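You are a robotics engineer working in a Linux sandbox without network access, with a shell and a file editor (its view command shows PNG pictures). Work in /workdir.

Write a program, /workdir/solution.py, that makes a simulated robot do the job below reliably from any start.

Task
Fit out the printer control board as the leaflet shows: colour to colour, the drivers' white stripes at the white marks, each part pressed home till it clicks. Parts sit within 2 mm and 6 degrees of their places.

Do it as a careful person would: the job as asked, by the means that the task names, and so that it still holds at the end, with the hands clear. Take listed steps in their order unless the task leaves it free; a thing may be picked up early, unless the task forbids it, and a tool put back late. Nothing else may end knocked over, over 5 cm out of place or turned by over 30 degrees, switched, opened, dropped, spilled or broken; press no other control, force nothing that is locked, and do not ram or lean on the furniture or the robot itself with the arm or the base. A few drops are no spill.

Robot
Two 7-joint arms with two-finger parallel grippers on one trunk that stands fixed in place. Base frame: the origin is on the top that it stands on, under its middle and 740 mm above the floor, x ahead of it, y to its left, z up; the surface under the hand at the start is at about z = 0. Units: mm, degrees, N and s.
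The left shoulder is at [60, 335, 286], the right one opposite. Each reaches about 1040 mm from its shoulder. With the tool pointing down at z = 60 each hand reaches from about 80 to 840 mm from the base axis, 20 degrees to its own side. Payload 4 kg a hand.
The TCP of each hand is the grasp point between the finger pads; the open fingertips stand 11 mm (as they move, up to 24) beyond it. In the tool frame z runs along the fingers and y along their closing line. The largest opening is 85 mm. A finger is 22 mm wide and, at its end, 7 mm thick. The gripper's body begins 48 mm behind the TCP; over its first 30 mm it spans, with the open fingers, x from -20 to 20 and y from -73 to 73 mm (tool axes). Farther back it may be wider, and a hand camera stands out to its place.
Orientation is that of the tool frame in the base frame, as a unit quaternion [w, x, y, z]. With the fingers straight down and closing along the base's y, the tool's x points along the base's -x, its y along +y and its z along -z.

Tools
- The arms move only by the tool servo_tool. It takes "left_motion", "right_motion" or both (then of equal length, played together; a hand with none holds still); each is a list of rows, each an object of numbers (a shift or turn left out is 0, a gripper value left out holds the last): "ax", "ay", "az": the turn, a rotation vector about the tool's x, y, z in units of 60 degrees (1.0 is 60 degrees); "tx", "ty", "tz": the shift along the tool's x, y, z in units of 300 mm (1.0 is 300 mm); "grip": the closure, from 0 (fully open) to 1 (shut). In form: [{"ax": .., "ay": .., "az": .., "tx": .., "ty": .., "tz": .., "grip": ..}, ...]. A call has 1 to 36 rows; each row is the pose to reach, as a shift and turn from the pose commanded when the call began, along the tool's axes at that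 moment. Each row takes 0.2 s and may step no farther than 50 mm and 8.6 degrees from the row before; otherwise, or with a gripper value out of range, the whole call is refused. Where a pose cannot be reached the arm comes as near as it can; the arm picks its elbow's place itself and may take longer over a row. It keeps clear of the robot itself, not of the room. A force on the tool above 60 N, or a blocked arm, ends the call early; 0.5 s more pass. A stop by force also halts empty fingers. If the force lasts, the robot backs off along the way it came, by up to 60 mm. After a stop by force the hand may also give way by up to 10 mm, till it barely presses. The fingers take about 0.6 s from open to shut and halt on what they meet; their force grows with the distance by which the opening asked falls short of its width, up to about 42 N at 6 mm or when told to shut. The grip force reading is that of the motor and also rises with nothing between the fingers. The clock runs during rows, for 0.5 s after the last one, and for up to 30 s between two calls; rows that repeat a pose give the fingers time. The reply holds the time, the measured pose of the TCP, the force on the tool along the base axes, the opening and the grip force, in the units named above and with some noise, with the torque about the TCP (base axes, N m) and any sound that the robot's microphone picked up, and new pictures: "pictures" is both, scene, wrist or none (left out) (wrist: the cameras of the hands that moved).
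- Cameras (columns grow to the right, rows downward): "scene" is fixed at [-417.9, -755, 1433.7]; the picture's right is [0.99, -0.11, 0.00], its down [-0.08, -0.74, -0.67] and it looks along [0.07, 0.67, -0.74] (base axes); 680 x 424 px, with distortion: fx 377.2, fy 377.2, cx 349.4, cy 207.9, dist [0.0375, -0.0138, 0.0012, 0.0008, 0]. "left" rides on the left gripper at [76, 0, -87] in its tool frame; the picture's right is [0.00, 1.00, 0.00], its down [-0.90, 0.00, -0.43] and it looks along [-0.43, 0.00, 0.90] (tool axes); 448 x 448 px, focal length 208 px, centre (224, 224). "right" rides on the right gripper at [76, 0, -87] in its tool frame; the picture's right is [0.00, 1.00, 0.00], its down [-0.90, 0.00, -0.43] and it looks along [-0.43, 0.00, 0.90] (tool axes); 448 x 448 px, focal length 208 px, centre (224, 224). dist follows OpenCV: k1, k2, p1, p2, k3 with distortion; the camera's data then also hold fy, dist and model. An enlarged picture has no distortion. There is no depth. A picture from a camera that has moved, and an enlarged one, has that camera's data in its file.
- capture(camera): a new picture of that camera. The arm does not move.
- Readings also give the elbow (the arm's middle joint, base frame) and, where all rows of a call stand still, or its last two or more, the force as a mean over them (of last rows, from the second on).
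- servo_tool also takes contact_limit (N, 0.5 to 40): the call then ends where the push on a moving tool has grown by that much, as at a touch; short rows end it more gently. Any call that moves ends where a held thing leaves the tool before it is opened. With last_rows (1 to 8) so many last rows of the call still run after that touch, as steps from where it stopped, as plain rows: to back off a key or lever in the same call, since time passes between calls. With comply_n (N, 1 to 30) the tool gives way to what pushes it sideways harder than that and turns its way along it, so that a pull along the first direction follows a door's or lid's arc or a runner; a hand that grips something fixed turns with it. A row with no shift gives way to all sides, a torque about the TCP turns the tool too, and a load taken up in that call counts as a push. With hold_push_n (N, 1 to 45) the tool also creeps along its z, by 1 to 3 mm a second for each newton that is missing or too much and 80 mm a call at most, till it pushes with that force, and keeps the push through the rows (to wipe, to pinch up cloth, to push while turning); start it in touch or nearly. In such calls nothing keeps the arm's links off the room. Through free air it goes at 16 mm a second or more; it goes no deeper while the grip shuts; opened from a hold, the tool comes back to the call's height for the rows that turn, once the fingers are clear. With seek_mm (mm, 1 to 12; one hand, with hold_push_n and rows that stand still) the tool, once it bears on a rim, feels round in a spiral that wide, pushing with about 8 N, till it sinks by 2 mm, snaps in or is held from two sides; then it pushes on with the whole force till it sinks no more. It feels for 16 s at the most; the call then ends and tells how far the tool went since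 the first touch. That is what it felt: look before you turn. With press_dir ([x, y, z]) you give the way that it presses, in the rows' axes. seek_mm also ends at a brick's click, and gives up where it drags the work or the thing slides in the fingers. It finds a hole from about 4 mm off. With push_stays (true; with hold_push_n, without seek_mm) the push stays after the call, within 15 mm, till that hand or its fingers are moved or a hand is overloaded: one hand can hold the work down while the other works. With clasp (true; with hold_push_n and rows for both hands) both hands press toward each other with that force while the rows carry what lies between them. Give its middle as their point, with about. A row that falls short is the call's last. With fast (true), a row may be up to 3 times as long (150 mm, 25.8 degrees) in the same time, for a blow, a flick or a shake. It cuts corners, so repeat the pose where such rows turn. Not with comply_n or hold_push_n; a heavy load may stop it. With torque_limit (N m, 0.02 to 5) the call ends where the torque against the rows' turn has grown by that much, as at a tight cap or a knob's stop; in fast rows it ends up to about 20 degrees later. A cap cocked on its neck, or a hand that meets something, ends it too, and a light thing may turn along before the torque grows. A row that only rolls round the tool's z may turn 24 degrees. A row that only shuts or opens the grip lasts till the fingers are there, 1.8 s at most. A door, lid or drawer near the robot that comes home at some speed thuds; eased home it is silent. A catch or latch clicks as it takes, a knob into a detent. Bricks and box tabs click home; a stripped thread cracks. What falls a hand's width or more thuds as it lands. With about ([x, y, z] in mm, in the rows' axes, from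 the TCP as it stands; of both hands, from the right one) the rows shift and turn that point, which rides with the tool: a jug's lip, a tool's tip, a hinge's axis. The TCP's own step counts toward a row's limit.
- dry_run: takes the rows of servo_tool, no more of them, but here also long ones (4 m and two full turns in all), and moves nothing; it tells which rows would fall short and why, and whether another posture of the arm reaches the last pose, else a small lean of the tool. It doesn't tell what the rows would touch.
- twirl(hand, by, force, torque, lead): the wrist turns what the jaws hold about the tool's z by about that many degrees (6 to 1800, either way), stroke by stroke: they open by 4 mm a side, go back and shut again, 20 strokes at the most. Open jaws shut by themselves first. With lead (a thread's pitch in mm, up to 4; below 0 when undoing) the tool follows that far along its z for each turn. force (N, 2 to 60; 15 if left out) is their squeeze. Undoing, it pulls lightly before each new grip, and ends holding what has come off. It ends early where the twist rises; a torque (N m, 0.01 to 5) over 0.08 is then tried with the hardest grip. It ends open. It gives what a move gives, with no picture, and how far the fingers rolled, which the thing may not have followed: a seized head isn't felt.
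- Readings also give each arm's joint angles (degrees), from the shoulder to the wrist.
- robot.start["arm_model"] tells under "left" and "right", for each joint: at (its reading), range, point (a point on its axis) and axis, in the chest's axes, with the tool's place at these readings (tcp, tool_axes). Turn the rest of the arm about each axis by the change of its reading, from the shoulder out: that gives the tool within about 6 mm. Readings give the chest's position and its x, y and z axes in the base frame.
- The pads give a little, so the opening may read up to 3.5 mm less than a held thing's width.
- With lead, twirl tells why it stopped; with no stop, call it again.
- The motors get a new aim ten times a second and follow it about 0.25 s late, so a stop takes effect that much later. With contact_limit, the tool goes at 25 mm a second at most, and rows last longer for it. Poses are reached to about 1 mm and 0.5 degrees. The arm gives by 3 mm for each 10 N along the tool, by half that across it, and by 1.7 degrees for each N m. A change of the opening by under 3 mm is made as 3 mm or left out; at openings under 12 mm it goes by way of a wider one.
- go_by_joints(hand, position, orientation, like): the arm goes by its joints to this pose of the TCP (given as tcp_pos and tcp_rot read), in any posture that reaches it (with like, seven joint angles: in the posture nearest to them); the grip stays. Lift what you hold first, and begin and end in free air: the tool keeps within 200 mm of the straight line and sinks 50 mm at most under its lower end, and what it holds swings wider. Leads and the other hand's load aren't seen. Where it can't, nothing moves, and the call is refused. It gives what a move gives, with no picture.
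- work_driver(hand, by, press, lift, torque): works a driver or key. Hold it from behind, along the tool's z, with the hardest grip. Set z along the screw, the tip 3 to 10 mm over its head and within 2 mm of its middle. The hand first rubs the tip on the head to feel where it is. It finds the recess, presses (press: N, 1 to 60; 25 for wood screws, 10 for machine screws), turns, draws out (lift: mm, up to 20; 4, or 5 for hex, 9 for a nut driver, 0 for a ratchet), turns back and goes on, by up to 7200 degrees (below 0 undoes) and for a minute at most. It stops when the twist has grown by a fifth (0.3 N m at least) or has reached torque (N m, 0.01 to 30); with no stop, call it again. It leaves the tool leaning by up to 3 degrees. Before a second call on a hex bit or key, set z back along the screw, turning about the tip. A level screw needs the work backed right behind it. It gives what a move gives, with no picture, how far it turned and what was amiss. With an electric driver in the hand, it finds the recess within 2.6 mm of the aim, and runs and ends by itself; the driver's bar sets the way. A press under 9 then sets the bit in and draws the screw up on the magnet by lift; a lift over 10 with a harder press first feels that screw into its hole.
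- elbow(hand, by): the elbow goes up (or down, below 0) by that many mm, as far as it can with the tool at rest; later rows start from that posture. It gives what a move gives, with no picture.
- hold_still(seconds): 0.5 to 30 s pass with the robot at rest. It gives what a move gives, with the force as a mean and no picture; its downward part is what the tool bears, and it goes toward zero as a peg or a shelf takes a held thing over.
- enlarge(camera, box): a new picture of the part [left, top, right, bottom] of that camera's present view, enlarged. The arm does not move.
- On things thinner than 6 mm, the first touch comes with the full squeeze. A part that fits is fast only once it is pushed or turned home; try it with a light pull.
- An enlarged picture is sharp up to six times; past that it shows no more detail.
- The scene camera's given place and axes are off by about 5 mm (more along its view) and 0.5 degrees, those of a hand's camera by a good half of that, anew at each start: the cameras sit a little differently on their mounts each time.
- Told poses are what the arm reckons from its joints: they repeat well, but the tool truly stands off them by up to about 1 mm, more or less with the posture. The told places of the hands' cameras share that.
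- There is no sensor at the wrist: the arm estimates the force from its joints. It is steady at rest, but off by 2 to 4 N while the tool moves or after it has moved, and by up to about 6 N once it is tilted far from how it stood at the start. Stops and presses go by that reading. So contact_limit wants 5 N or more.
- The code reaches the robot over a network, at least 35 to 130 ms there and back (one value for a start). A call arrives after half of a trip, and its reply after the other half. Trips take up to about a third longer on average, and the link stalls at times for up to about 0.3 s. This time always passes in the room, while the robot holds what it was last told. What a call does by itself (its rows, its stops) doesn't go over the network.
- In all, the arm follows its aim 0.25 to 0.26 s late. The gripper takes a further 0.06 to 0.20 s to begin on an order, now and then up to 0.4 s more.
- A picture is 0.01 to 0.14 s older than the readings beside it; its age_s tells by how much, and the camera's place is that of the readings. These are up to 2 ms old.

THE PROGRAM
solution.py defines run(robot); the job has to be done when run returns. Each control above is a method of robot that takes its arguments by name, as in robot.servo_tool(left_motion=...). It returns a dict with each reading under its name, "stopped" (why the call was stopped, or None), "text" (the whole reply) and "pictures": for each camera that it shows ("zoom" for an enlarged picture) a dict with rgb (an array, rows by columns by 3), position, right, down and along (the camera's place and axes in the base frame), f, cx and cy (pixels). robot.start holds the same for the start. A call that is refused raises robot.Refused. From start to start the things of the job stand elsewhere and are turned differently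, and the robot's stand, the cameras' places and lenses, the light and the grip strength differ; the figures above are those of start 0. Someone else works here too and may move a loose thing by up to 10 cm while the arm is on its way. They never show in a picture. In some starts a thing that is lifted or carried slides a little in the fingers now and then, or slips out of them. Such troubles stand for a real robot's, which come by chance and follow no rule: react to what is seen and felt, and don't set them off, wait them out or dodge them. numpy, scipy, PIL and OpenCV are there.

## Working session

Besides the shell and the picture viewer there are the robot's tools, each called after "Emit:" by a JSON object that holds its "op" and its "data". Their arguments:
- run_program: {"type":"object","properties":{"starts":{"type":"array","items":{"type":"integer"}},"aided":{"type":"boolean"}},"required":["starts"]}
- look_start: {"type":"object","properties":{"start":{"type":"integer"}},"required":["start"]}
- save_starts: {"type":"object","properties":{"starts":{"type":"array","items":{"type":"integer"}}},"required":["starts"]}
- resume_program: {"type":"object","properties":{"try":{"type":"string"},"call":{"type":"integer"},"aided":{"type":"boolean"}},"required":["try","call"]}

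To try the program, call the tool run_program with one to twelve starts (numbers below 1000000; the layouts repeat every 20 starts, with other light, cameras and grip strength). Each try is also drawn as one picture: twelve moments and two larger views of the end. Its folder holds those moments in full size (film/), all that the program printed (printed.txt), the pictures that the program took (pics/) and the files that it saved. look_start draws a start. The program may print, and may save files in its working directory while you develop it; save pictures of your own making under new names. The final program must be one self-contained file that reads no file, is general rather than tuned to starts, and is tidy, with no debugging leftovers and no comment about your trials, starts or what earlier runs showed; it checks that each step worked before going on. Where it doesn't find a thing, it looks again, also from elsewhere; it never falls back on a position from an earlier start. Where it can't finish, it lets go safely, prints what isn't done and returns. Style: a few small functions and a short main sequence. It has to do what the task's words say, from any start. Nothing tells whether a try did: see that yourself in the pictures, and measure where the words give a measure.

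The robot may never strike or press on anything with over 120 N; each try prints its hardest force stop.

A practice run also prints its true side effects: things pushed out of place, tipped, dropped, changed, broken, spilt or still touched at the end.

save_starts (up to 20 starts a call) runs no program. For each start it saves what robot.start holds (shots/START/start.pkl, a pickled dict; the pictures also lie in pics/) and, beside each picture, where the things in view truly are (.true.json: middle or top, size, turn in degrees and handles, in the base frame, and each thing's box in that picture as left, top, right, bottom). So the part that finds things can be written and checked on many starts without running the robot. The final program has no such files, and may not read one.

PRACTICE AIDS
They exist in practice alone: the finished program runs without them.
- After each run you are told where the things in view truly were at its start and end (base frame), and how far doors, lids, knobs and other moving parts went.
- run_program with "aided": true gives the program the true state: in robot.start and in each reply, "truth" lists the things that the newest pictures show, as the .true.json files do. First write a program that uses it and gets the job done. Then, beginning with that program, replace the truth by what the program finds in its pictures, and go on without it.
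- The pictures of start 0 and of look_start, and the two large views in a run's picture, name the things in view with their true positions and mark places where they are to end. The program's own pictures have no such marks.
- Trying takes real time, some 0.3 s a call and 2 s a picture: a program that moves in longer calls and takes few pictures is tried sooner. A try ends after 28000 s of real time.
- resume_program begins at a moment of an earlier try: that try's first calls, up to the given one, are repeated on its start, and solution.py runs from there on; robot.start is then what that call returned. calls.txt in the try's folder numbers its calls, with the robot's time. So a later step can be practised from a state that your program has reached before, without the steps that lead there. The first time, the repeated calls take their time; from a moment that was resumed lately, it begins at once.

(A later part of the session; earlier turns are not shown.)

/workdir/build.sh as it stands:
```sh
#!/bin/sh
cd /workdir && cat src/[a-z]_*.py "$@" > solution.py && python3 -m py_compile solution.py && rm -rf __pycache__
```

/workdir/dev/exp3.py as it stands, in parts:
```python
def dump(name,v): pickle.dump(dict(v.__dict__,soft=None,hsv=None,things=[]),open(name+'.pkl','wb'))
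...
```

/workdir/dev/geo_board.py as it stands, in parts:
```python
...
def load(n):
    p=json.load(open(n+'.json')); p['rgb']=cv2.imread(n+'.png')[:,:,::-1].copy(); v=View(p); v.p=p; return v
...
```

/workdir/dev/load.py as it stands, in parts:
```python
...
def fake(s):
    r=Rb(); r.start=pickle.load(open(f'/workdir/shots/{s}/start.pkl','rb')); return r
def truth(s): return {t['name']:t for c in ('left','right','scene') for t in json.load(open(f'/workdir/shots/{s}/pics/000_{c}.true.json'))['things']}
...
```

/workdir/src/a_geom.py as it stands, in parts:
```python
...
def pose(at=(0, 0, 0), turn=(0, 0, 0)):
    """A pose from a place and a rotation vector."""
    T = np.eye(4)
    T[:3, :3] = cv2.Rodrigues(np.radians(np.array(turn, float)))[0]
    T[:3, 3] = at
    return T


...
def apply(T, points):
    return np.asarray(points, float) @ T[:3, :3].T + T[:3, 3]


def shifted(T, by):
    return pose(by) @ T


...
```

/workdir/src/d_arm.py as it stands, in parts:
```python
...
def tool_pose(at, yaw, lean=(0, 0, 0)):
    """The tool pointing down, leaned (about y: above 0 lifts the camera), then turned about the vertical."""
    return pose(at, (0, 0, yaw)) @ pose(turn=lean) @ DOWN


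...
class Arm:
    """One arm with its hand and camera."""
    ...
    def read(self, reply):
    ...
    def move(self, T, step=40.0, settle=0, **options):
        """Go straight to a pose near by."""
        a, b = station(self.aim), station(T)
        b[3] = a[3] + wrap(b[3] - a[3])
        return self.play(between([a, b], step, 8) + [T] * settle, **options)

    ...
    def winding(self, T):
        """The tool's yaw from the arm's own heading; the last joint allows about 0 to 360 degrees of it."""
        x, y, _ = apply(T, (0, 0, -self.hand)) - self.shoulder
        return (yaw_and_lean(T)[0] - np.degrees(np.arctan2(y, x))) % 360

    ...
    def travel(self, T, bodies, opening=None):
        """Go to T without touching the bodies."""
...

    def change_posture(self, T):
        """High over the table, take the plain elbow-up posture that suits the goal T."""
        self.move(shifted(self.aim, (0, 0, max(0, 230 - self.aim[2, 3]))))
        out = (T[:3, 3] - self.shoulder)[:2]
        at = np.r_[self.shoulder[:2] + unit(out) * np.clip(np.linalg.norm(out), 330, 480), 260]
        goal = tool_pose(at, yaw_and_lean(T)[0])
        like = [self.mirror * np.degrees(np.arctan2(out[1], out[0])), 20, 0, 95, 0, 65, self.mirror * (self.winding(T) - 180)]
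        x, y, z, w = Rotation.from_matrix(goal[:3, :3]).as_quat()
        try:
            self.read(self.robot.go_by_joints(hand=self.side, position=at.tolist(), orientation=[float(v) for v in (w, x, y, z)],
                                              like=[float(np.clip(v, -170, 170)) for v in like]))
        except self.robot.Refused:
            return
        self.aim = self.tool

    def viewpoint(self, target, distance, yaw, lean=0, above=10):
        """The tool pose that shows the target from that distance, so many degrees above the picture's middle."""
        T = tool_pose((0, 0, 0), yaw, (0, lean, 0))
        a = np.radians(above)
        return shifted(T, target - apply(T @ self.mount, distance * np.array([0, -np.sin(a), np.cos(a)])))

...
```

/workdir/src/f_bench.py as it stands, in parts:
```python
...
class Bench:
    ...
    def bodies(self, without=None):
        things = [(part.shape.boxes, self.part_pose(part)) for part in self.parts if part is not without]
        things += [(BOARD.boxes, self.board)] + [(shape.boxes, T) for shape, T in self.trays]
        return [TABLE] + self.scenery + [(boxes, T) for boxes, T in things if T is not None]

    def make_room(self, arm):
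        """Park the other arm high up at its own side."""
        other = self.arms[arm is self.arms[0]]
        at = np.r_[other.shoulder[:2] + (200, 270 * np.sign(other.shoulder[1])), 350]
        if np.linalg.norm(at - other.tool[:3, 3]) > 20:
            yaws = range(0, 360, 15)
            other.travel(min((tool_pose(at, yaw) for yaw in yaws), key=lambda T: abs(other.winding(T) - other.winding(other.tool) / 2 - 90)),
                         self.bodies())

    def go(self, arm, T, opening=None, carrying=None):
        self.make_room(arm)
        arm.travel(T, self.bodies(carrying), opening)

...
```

```bash
cd /workdir && cat dev/load.py dev/dbg.py dev/exp3.py dev/exp1.py dev/mm.py dev/tr.py
```

```text
import glob as _g
for _f in sorted(_g.glob('/workdir/src/[a-z]_*.py')): exec(compile(open(_f).read(),_f,'exec'))
import pickle,json,time,sys,glob
np.set_printoptions(precision=2,suppress=True,linewidth=170)
class Rb: pass
def fake(s):
    r=Rb(); r.start=pickle.load(open(f'/workdir/shots/{s}/start.pkl','rb')); return r
def truth(s): return {t['name']:t for c in ('left','right','scene') for t in json.load(open(f'/workdir/shots/{s}/pics/000_{c}.true.json'))['things']}
def overlay(v,*things,scale=2):
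    im=cv2.resize(np.ascontiguousarray(v.rgb[:,:,::-1]),None,fx=scale,fy=scale,interpolation=cv2.INTER_CUBIC)
    for (s,T),c in zip(things,[(255,0,255),(0,255,255),(255,255,0)]*9):
        for u in v.outline(s,T)[1]: cv2.circle(im,tuple(np.round(((u+.5)*scale-.5)*16).astype(int)),16,c,-1,cv2.LINE_AA,4)
    return im
def old(name,X=np.eye(4)):
    p=json.load(open(name+'.json')); p['rgb']=cv2.imread(name+'.png')[:,:,::-1]
    t=np.array(p['tool']); t[:3,:3]=Rotation.from_matrix(np.array([p[k] for k in('right','down','along')]).T).as_matrix()@MOUNT[:3,:3].T
    v=View(p,t@MOUNT@X,np.ones(3),[(hand_boxes(p['width'])[:9],t)]); v.tool=t; return v
def pk(name,white=np.ones(3)):
    d=pickle.load(open(name,'rb')); v=View(dict(rgb=d['rgb'],f=d['f'],cx=d['c'][0]+.5,cy=d['c'][1]+.5),d['T'],d.get('white',white),d['blockers']); v.things=d['things']; return v


import json, pickle
np.set_printoptions(precision=2,suppress=True,linewidth=170)
_n=[0]
def save(name,v,*things):
    _n[0]+=1; name=f'{_n[0]:03d}_'+name.replace(' ','_')
    pickle.dump(dict(v.__dict__,soft=None,hsv=None,things=[T for s,T in things]),open(name+'.pkl','wb'))
    im=cv2.resize(np.ascontiguousarray(v.rgb[:,:,::-1]),None,fx=2,fy=2,interpolation=cv2.INTER_CUBIC)
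    for (s,T),c in zip(things,[(255,0,255),(0,255,255),(255,255,0)]*9):
        for u in v.outline(s,T)[1]: cv2.circle(im,tuple(np.round((u*2+.5)*16).astype(int)),18,c,-1,cv2.LINE_AA,4)
    cv2.imwrite(name+'.jpg',im)
_play=Arm.play
def play(self,poses,opening=None,**o):
    ok=_play(self,poses,opening,**o)
    if not ok and not o: print('PLAY FAILED',self.side,station(poses[-1]),station(self.tool),self.joints,self.reply['text'][-400:].replace('\n',' | '))
    return ok
Arm.play=play
_cp=Arm.change_posture
def cp(self,T):
    j=self.joints; _cp(self,T); print('POSTURE',self.side,j,self.joints,station(T))
Arm.change_posture=cp

def dump(name,v): pickle.dump(dict(v.__dict__,soft=None,hsv=None,things=[]),open(name+'.pkl','wb'))
TRUTH={}
class Spy:
    def __init__(s,r): s.r=r; s.note(r.start)
    def note(s,d):
        t=d.get('truth') or []
        for x in (t['things'] if isinstance(t,dict) else t): TRUTH[x['name']]=x
        return d
    def __getattr__(s,k):
        a=getattr(s.r,k)
        return (lambda **kw: s.note(a(**kw))) if callable(a) and k!='Refused' else a
def run(robot):
    robot=Spy(robot); bench=Bench(robot)
    first=[a.view(a.lens) for a in bench.arms]
    sc,bench.board=max((spot_board(v) for v in first),key=lambda x:x[0]); print('spot',sc)
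    for a,v in zip(bench.arms,first):
        tool=a.tool; vs=calibrate(bench,a); v.T=v.T@inv(MOUNT)@a.mount
        for i,w in enumerate([v]+vs): dump(f'wide_{a.side}{i}',w)
    l=TRUTH['control board leaflet']
    bench.scenery=[(np.array([[(-210,0,-20),(210,330,0)]],float),pose((*l['centre'][:2],0),(0,0,l['yaw']))@pose((0,-97,0),(54,0,0)))]
    for k,name in enumerate(('fuse parts board','driver parts board')):
        c=np.array([*TRUTH[name]['centre'][:2],12.]); arm=bench.nearer_arm(c); seen=[]
        for j in range(2):
            bench.go_look(arm,c,270,(-20,),seen,above=16); seen.append(arm.tool); print(name,arm.side,station(arm.tool))
            dump(f'tray{k}_{j}',arm.wide()); vs=[]
            for n,t in list(TRUTH.items()):
                p=np.array(t['centre'])
                if 'board' in n or 'shirt' in n or np.linalg.norm(p-c)>190: continue
                r=105 if 'fan' in n else 24
                if any(v.inside(v.project(p),r/v.pixel_size(p)) and v.pixel_size(p)<.33 for v in vs): continue
                vs.append(arm.zoom(p,r)); dump(f'zoom{k}_{j}_{len(vs)}',vs[-1])
    json.dump(dict(TRUTH,B=bench.board.tolist()),open('truth.json','w'))

def say(arm,tag):
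    r=arm.reply; print('   ',tag,'t',r['t'],'F',arm.force,'w',arm.width,r[arm.side+'_grip_force'],'stopped',bool(r['stopped']),r.get('heard'))

def do(bench,part,arms):
    B=bench.board; W=bench.bodies(part)
    g=best_grasp(grasp_options(arms,part,[B@part.seat@k for k in part.turns]),W,W)
    if g is None: print(part.name,'no grasp'); return
    arm=g.arm; print('==',part.name,arm.side,g.axis,inv(g.G)[:3,3],station(part.T@g.G),station(g.goal@g.G))
    turn=inv(B@part.seat)@g.goal
    if part.T[2,2]<.5:
        bench.go(arm,bench.viewpoints(arm,part.centre(),170,(0,15,25))[0],85)
        v=bench.zoom(arm,part.centre(),part.radius*1.4,part)
        T=fit(part.shape,search(part.shape,part.T,v,4,(-2,0,2)),[v],(3,3,1,.1,.1,4)); print('look',station(inv(part.T)@T@DOWN),edge_match(part.shape,T,[v])); part.T=T; save('look '+part.name,v,(part.shape,T))
    bench.go(arm,shifted(part.T@g.G,25*UP),g.opening)
    v=bench.zoom(arm,part.centre(),part.radius*1.4,part)
    T=fit(part.shape,search(part.shape,part.T,v,3,(-2,0,2)),[v],(1.5,1.5,1,.1,.1,3)); print('pre',station(inv(part.T)@T@DOWN),edge_match(part.shape,T,[v])); part.T=T; save('pre '+part.name,v,(part.shape,T))
    at=part.T@g.G
    arm.move(shifted(at,5*UP),step=10)
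    ok=arm.move(shifted(at,-2*UP*g.touch),step=2,settle=1,contact_limit=6); say(arm,'down'); print('   off',(arm.tool-at)[:3,3])
    if not ok: arm.move(shifted(arm.aim,.8*UP))
    arm.grip(0); say(arm,'grip')
    held=inv(arm.tool)@part.T; held=shifted(held,(0,-apply(held,part.body.mean(0))[1],0))
    def inhand(tag,held,radius):
        v=bench.zoom(arm,apply(arm.tool@held,part.middle),radius,part); v.blockers[0]=(hand_boxes(g.width)[:9],arm.tool)
        T=fit(part.shape,search(part.shape,arm.tool@held,v,2),[v],(2,.7,2,1,4,1.5),axes=arm.tool[:3,:3]); new=inv(arm.tool)@T
        print('  ',tag,'shift',apply(new,part.middle)-apply(held,part.middle),turn_of(new@inv(held)),'match %.2f'%edge_match(part.shape,T,[v]))
        return v,new
    v,held=inhand('closed',held,part.radius*1.4); save('closed '+part.name,v,(part.shape,arm.tool@held))
    arm.move(shifted(arm.aim,25*UP),step=10); say(arm,'lift')
    v,held=inhand('lifted',held,part.radius*1.4); save('lifted '+part.name,v,(part.shape,arm.tool@held))
    arm.load=np.array([[f(apply(held,corners(part.shape.boxes)),0) for f in (np.min,np.max)]])
    goal=lambda: bench.board@part.seat@turn
    bench.go(arm,shifted(goal(),(part.travel+4)*UP)@inv(held),carrying=part); say(arm,'hover')
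    v,held=inhand('hover',held,max(32,part.radius*1.2)); v.blockers.append((part.shape.boxes,arm.tool@held))
    Bn=fit(BOARD,search(BOARD,bench.board,v,2),[v],(2,2,1,.1,.1,.5)); print('   board',(Bn@part.seat-bench.board@part.seat)[:3,3],turn_of(Bn@inv(bench.board)),edge_match(BOARD,Bn,[v])); bench.board=Bn
    v.blockers.pop(); save('hover '+part.name,v,(part.shape,arm.tool@held),(BOARD,Bn))
    off=lambda: station(inv(goal())@arm.tool@held@DOWN)
    arm.move(shifted(goal(),(part.travel+1.5)*UP)@inv(held),settle=1); print('   over',off()); rest=arm.force
    arm.send(between([station(arm.aim),station(arm.aim)-[0,0,part.travel+1.5,0,0,0,0]],2,8),contact_limit=8); say(arm,'in'); print('   at',off())
    arm.heard=''
    for k in range(16):
        f=arm.force-rest
        if f[2]>48 or 'snap' in arm.heard: break
        arm.send([shifted(arm.aim,(0.15*f[0],0.15*f[1],-1.5))]*2); print('     push',arm.force-rest,off(),arm.heard.strip())
    arm.send([shifted(arm.tool,-.5*UP)]*2); print('     relax',arm.force-rest,off(),arm.heard.strip())
    v,held=inhand('pushed',held,32); save('pushed '+part.name,v,(part.shape,arm.tool@held),(BOARD,Bn)); print('   at',off())
    arm.grip(g.width+5); say(arm,'open'); arm.load=arm.load[:0]
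    arm.move(shifted(arm.tool,30*UP),step=10); say(arm,'up'); print('   aim',(arm.tool-arm.aim)[:3,3])
    part.fitted=True
    v=bench.zoom(arm,apply(goal(),part.middle),max(32,part.radius*1.2),part); save('done '+part.name,v,(part.shape,goal()))

def run(robot):
    bench=Bench(robot); L,R=bench.arms
    bench.board=pose((302,-173,0),(0,0,-85)); P={p.name:p for p in bench.parts}
    lie=lambda at,yaw,axis,c: pose(at,(0,0,yaw))@pose(turn=axis)@pose((0,0,-c))
    P['green driver'].T=pose((233,15,8),(0,0,-90)); P['green heatsink'].T=pose((320,62,8),(0,0,-153))
    P['red fuse'].T=lie((200,-393,10.5),2,(0,90,0),9.5); P['blue fuse'].T=pose((238,-455,10),(0,0,-90))
    P['green terminal block'].T=lie((201,-319,14.5),-35,(90,0,0),10); P['orange terminal block'].T=lie((254,-314,14.5),-107,(90,0,0),10)
    P['purple radio module'].T=pose((290,-435,10),(0,0,-90)); P['teal fan bridge'].T=pose((368,-395,8),(0,0,-90))
    bench.scenery=[(np.array([[(-210,0,-20),(210,330,0)]],float),pose((456,-132,0),(0,0,-86))@pose(turn=(54,0,0)))]
    bench.trays=[(TRAYS[0],pose((308,55,0),(0,0,-90))),(TRAYS[1],pose((308,-395,0),(0,0,-90)))]
    for a in (R,L): bench.calibrate(a)
    for a,T in ((L,tool_pose((203.9,-313.8,80),180,(0,15,0))),(L,tool_pose((235,-308,33),-17,(0,-50,0))),(L,tool_pose((300,-600,33),0)),(R,tool_pose((200,-330,33),0)),(R,tool_pose((300,-130,33),0,(0,55,0))),(R,tool_pose((300,-130,33),180,(0,55,0))),(R,tool_pose((250,0,33),0,(0,-55,0)))):
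        r=robot.dry_run(**{a.side+'_motion':a.rows([T])}); print('DRY',station(T),a.strain(T),r['text'])
    for p in bench.parts:
        if p.T is not None:
            try: do(bench,p,[L] if p.kind in('driver','heatsink') else [R])
            except Setback as e: print(e)
import cv2,numpy as np,sys,glob
# usage: mm.py out cols size flip files...
out,cols,size,flip=sys.argv[1],int(sys.argv[2]),int(sys.argv[3]),int(sys.argv[4])
ims=[]
for f in sys.argv[5:]:
    im=cv2.imread(f)
    if im is None: continue
    if flip: im=im[::-1,::-1]
    s=size/max(im.shape[:2]); im=cv2.resize(im,None,fx=s,fy=s,interpolation=cv2.INTER_CUBIC if s>1 else cv2.INTER_AREA)
    im=np.pad(im,((0,size-im.shape[0]),(0,size-im.shape[1]),(0,0))).copy()
    cv2.putText(im,f.split('/')[-1][:-4],(3,12),0,.45,(0,255,255),1); ims.append(im)
while len(ims)%cols: ims.append(np.zeros_like(ims[0]))
cv2.imwrite(out,np.vstack([np.hstack(ims[i:i+cols]) for i in range(0,len(ims),cols)]))
import pickle,numpy as np,json
for s in range(20):
    d=pickle.load(open(f'shots/{s}/start.pkl','rb'))
    T={}
    for c in ('left','right','scene'):
        for t in json.load(open(f'shots/{s}/pics/000_{c}.true.json'))['things']:
            T[t['name']]=t
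    print('==',s)
    ab=lambda n:n.replace('stepper driver','drv').replace('heat sink','hs').replace('terminal block','tb').replace('printer control ','').replace('control board ','')
    print('; '.join(f"{ab(n)} {int(t['centre'][0])},{int(t['centre'][1])},{int(t['centre'][2])} y{t.get('yaw')} t{t.get('tilt')}" for n,t in T.items() if s>11 or not ('drv' in n or 'hs' in ab(n) or 'board' in n) or t.get('tilt')))
    if s==1: print(T['control board leaflet'])
```

View /workdir/runs/013_start3/film.png

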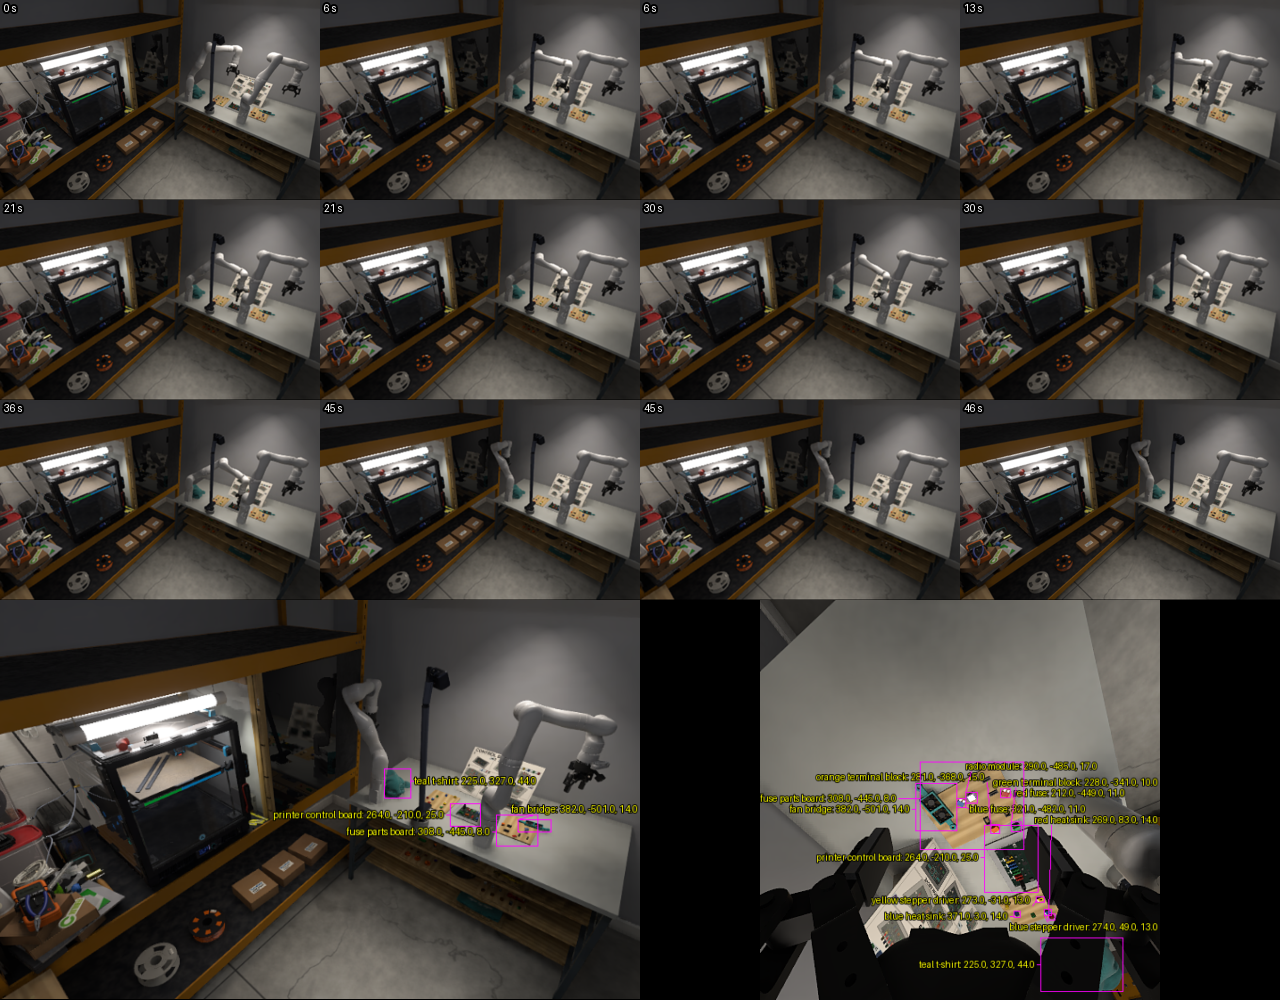

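View /workdir/runs/013_start13/film.png

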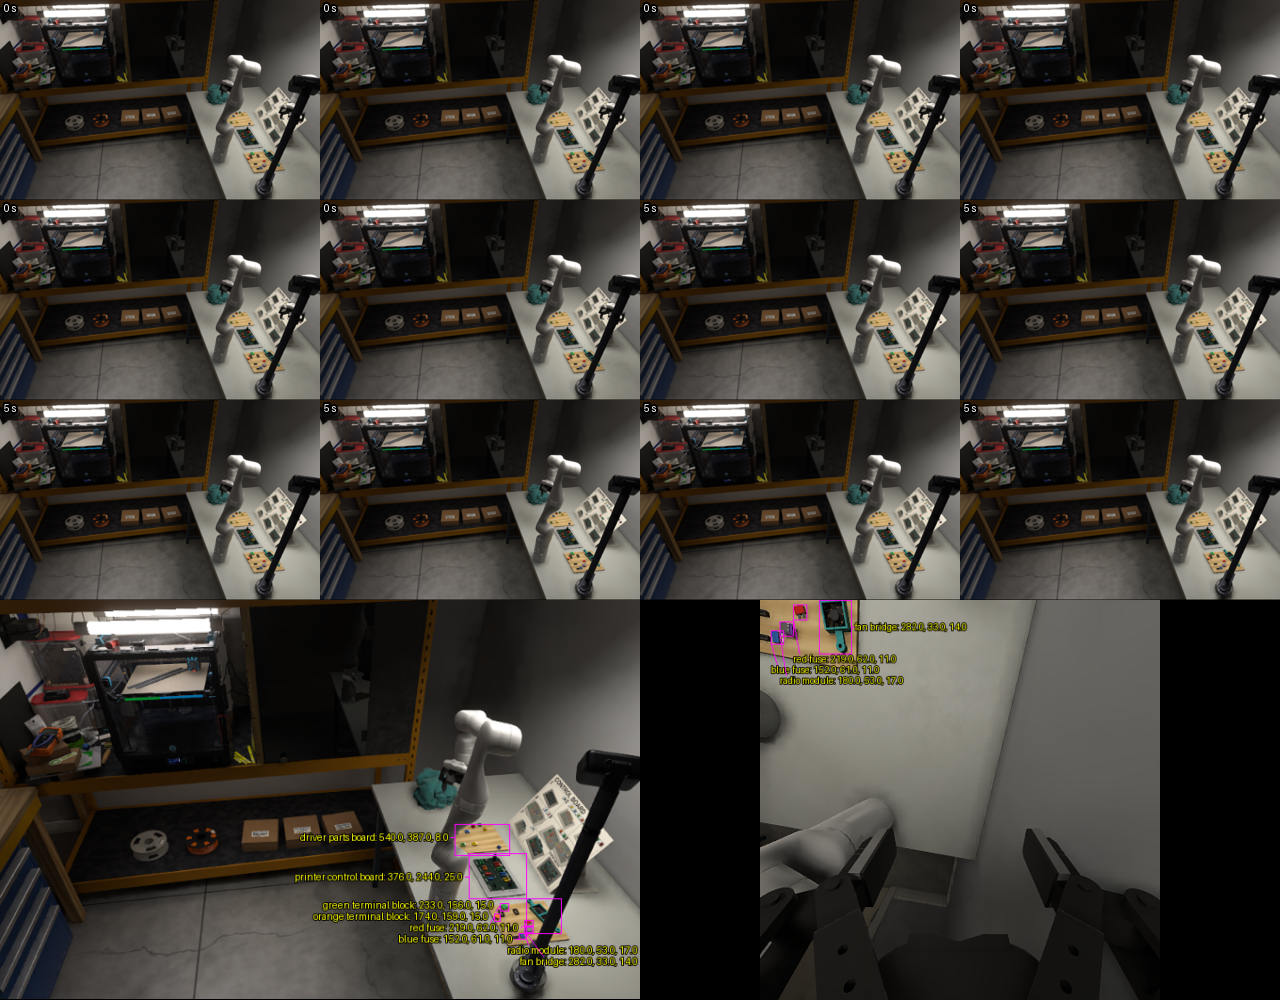

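```bash
cd /workdir && cat > dev/t_room.py <<'E'
exec(open('dev/load.py').read())
for s in range(20):
    r=fake(s); T=truth(s); st=r.start
    g=lambda n:(np.array(T[n]['centre'][:2]).astype(int).tolist(),T[n].get('yaw')) if n in T else None
    A=[Arm(r,x) for x in('left','right')]
    print(s,'sh',A[0].shoulder.round(),A[1].shoulder.round(),'L',A[0].tool[:3,3].round(),'R',A[1].tool[:3,3].round(),'\n    shirt',g('teal t-shirt'),'drv',g('driver parts board'),'brd',g('printer control board'),'fus',g('fuse parts board'),'leaf',g('control board leaflet'))
print(set(n for s in range(20) for n in truth(s)))
E
python3 dev/t_room.py; python3 dev/mm.py dev/m.png 3 640 0 shots/{0,3,5,8,13,17}/pics/000_scene.png
```

```text
0 sh [ 60. 336. 286.] [  56. -334.  286.] L [444. 119. 314.] R [ 454. -299.  262.] 
    shirt None drv None brd ([289, -72], -89.0) fus ([308, -295], -90.0) leaf None
1 sh [ 64. 334. 286.] [  61. -335.  286.] L [375. -28. 242.] R [ 393. -489.  320.] 
    shirt None drv None brd ([302, -173], -85.0) fus None leaf ([553, -125], -86.0)
2 sh [ 64. 334. 286.] [  62. -335.  286.] L [376. -14. 264.] R [ 404. -460.  350.] 
    shirt None drv ([312, 56], -88.0) brd ([323, -173], 32.0) fus None leaf None
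3 sh [ 64. 333. 286.] [  57. -335.  286.] L [374. -41. 332.] R [ 425. -621.  271.] 
    shirt None drv None brd ([264, -210], -92.0) fus ([308, -445], -90.0) leaf None
4 sh [ 61. 335. 286.] [  56. -334.  286.] L [451.  88. 287.] R [ 446. -311.  323.] 
    shirt None drv None brd ([291, -93], -167.0) fus None leaf ([593, -73], -96.0)
5 sh [ 57. 334. 286.] [  61. -336.  286.] L [406. 215. 311.] R [ 445. -118.  274.] 
    shirt None drv None brd ([291, 34], -91.0) fus None leaf ([576, 0], -93.0)
6 sh [ 57. 334. 286.] [  61. -335.  286.] L [470. 273. 260.] R [ 446. -111.  327.] 
    shirt None drv ([312, 258], -90.0) brd ([295, 30], -90.0) fus None leaf ([579, -33], -91.0)
7 sh [ 64. 333. 286.] [  61. -335.  286.] L [453. -77. 349.] R [ 437. -472.  265.] 
    shirt None drv None brd ([284, -281], -171.0) fus ([308, -495], -90.0) leaf None
8 sh [ 57. 334. 286.] [  60. -336.  286.] L [480. 254. 248.] R [ 442. -128.  339.] 
    shirt None drv None brd ([276, 33], -91.0) fus None leaf ([548, 117], -91.0)
9 sh [ 56. 334. 286.] [  62. -335.  286.] L [459. 291. 251.] R [456. -60. 273.] 
    shirt None drv ([298, 264], -93.0) brd ([324, 48], -166.0) fus ([308, -195], -90.0) leaf ([597, -17], -82.0)
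10 sh [ 60. 335. 286.] [  59. -336.  286.] L [424. 178. 312.] R [ 432. -160.  259.] 
    shirt None drv None brd ([285, 36], 13.0) fus None leaf ([552, 135], -95.0)
11 sh [ 56. 333. 286.] [  60. -335.  286.] L [438. 322. 281.] R [ 442. -126.  326.] 
    shirt None drv ([308, 255], -90.0) brd ([270, 36], 26.0) fus None leaf ([578, -41], -88.0)
12 sh [ 64. 334. 286.] [  61. -335.  286.] L [475. 351. 277.] R [449. -97. 255.] 
    shirt ([225, 577], None) drv ([308, 255], -90.0) brd ([276, 16], -2.0) fus ([308, -195], -90.0) leaf ([600, -45], -91.0)
13 sh [ 62. 335. 286.] [  64. -334.  286.] L [411. 474. 290.] R [375.  27. 306.] 
    shirt None drv ([540, 387], -135.0) brd ([376, 244], -135.0) fus None leaf None
14 sh [ 63. 334. 286.] [  60. -335.  286.] L [542. -30. 321.] R [ 477. -512.  247.] 
    shirt None drv ([308, 105], -90.0) brd ([290, -143], -17.0) fus ([308, -345], -90.0) leaf ([568, -137], -99.0)
15 sh [ 64. 333. 286.] [  61. -336.  286.] L [375. -31. 346.] R [ 415. -488.  264.] 
    shirt None drv None brd ([277, -276], -96.0) fus ([308, -495], -90.0) leaf None
16 sh [ 64. 334. 286.] [  62. -335.  286.] L [375. -24. 239.] R [ 427. -460.  346.] 
    shirt None drv ([306, -30], -102.0) brd ([284, -274], -97.0) fus None leaf None
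17 sh [ 56. 333. 286.] [  61. -335.  286.] L [440. 319. 334.] R [452. -86. 250.] 
    shirt None drv ([312, 264], -94.0) brd ([291, 34], -87.0) fus ([308, -195], -90.0) leaf ([585, 45], -90.0)
18 sh [ 64. 333. 286.] [  57. -335.  286.] L [372. -58. 248.] R [ 432. -635.  321.] 
    shirt None drv ([308, 5], -90.0) brd ([278, -216], -93.0) fus None leaf None
19 sh [ 63. 334. 286.] [  60. -335.  286.] L [375. -26. 347.] R [ 467. -523.  239.] 
    shirt None drv None brd ([277, -168], -92.0) fus ([308, -395], -90.0) leaf None
{'printer control board', 'green stepper driver', 'red fuse', 'fan bridge', 'blue stepper driver', 'radio module', 'control board leaflet', 'yellow stepper driver', 'yellow heat sink', 'red stepper driver', 'blue fuse', 'orange terminal block', 'red heat sink', 'green heat sink', 'blue heat sink', 'fuse parts board', 'teal t-shirt', 'driver parts board', 'green terminal block'}
```

View /workdir/dev/m.png

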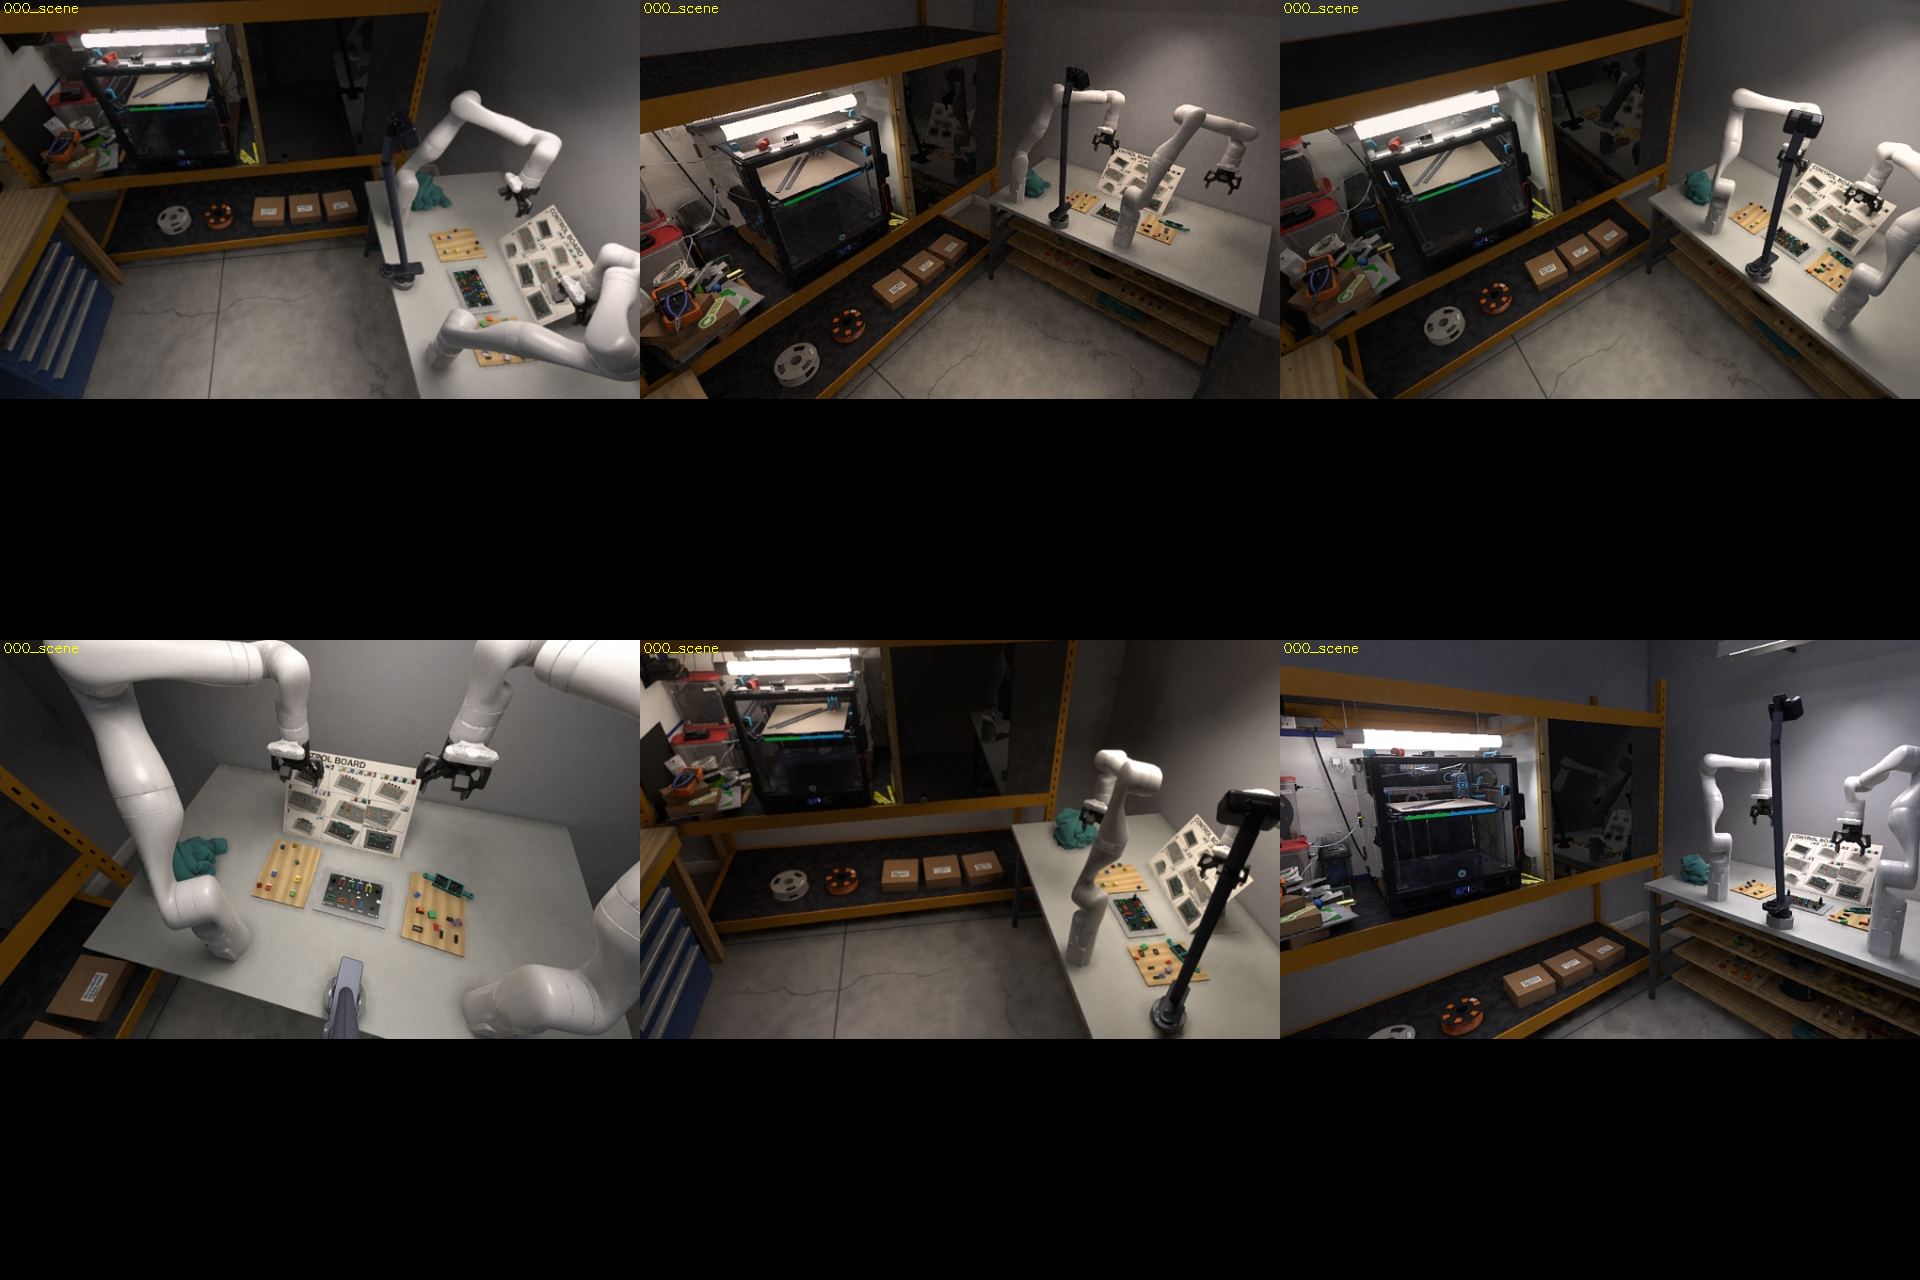

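```bash
cd /workdir && python3 - <<'E'
import re
p='src/d_arm.py'; s=open(p).read()
a=s.index('    def change_posture'); b=s.index('    def viewpoint')
s=s[:a]+'''    def heading(self, T):
        x, y, _ = T[:3, 3] - self.shoulder
        return np.degrees(np.arctan2(y, x))

    def swing(self, heading, distance, height, winding):
        """High over the table, go by the joints into the plain elbow-up posture; True if that worked."""
        self.move(shifted(self.aim, (0, 0, max(0, 230 - self.aim[2, 3]))))
        goal = tool_pose(apply(pose((*self.shoulder[:2], 0), (0, 0, heading)), (distance, 0, height)), heading + winding)
        like = [self.mirror * heading, 20, 0, 95, 0, 65, self.mirror * np.clip(winding - 180, -170, 170)]
        x, y, z, w = Rotation.from_matrix(goal[:3, :3]).as_quat().tolist()
        try:
            self.read(self.robot.go_by_joints(hand=self.side, position=goal[:3, 3].tolist(), orientation=[w, x, y, z],
                                              like=np.array(like).tolist()))
        except self.robot.Refused:
            return False
        self.aim = self.tool
        return not self.reply["stopped"]

    def change_posture(self, T):
        self.swing(self.heading(T), np.clip(np.linalg.norm((T[:3, 3] - self.shoulder)[:2]), 330, 480), 260, self.winding(T))

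    def park(self, bodies):
        """Wait high up near the own shoulder, a little outward of where the hand stood at the start."""
        heading = self.heading(self.home) + 40 * np.sign(self.shoulder[1])
        at = apply(pose((*self.shoulder[:2], 0), (0, 0, heading)), (250, 0, 450))
        if np.linalg.norm(at - self.tool[:3, 3]) > 20 and not self.swing(heading, 250, 450, 180):
            self.travel(tool_pose(at, heading + 180), bodies)

'''+s[b:]
open(p,'w').write(s)
p='src/f_bench.py'; s=open(p).read()
a=s.index('        """Park the other'); b=s.index('    def go(')
s=s[:a]+'''        self.arms[arm is self.arms[0]].park(self.bodies())

'''+s[b:]
open(p,'w').write(s)
p='dev/dbg.py'; s=open(p).read()
s+='''
_sw=Arm.swing
def sw(self,*a):
    ok=_sw(self,*a); print('SWING',self.side,np.array(a),ok,self.joints); return ok
Arm.swing=sw
_rd=Arm.read; ELB={}
def rd(self,reply):
    _rd(self,reply); ELB.setdefault(self.side,[]).append(np.r_[self.elbow,self.joints,self.tool[:3,3]])
Arm.read=rd
def elbows():
    for k,v in ELB.items(): print('elbow',k,np.min(v,0)[:10].round(),np.max(v,0)[:10].round())
    pickle.dump(ELB,open('elb.pkl','wb'))
'''
open(p,'w').write(s)
p='dev/exp3.py'; s=open(p).read()
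s+='    elbows()\n'
open(p,'w').write(s)
E
./build.sh dev/dbg.py dev/exp3.py
```

```text
(no output)
```

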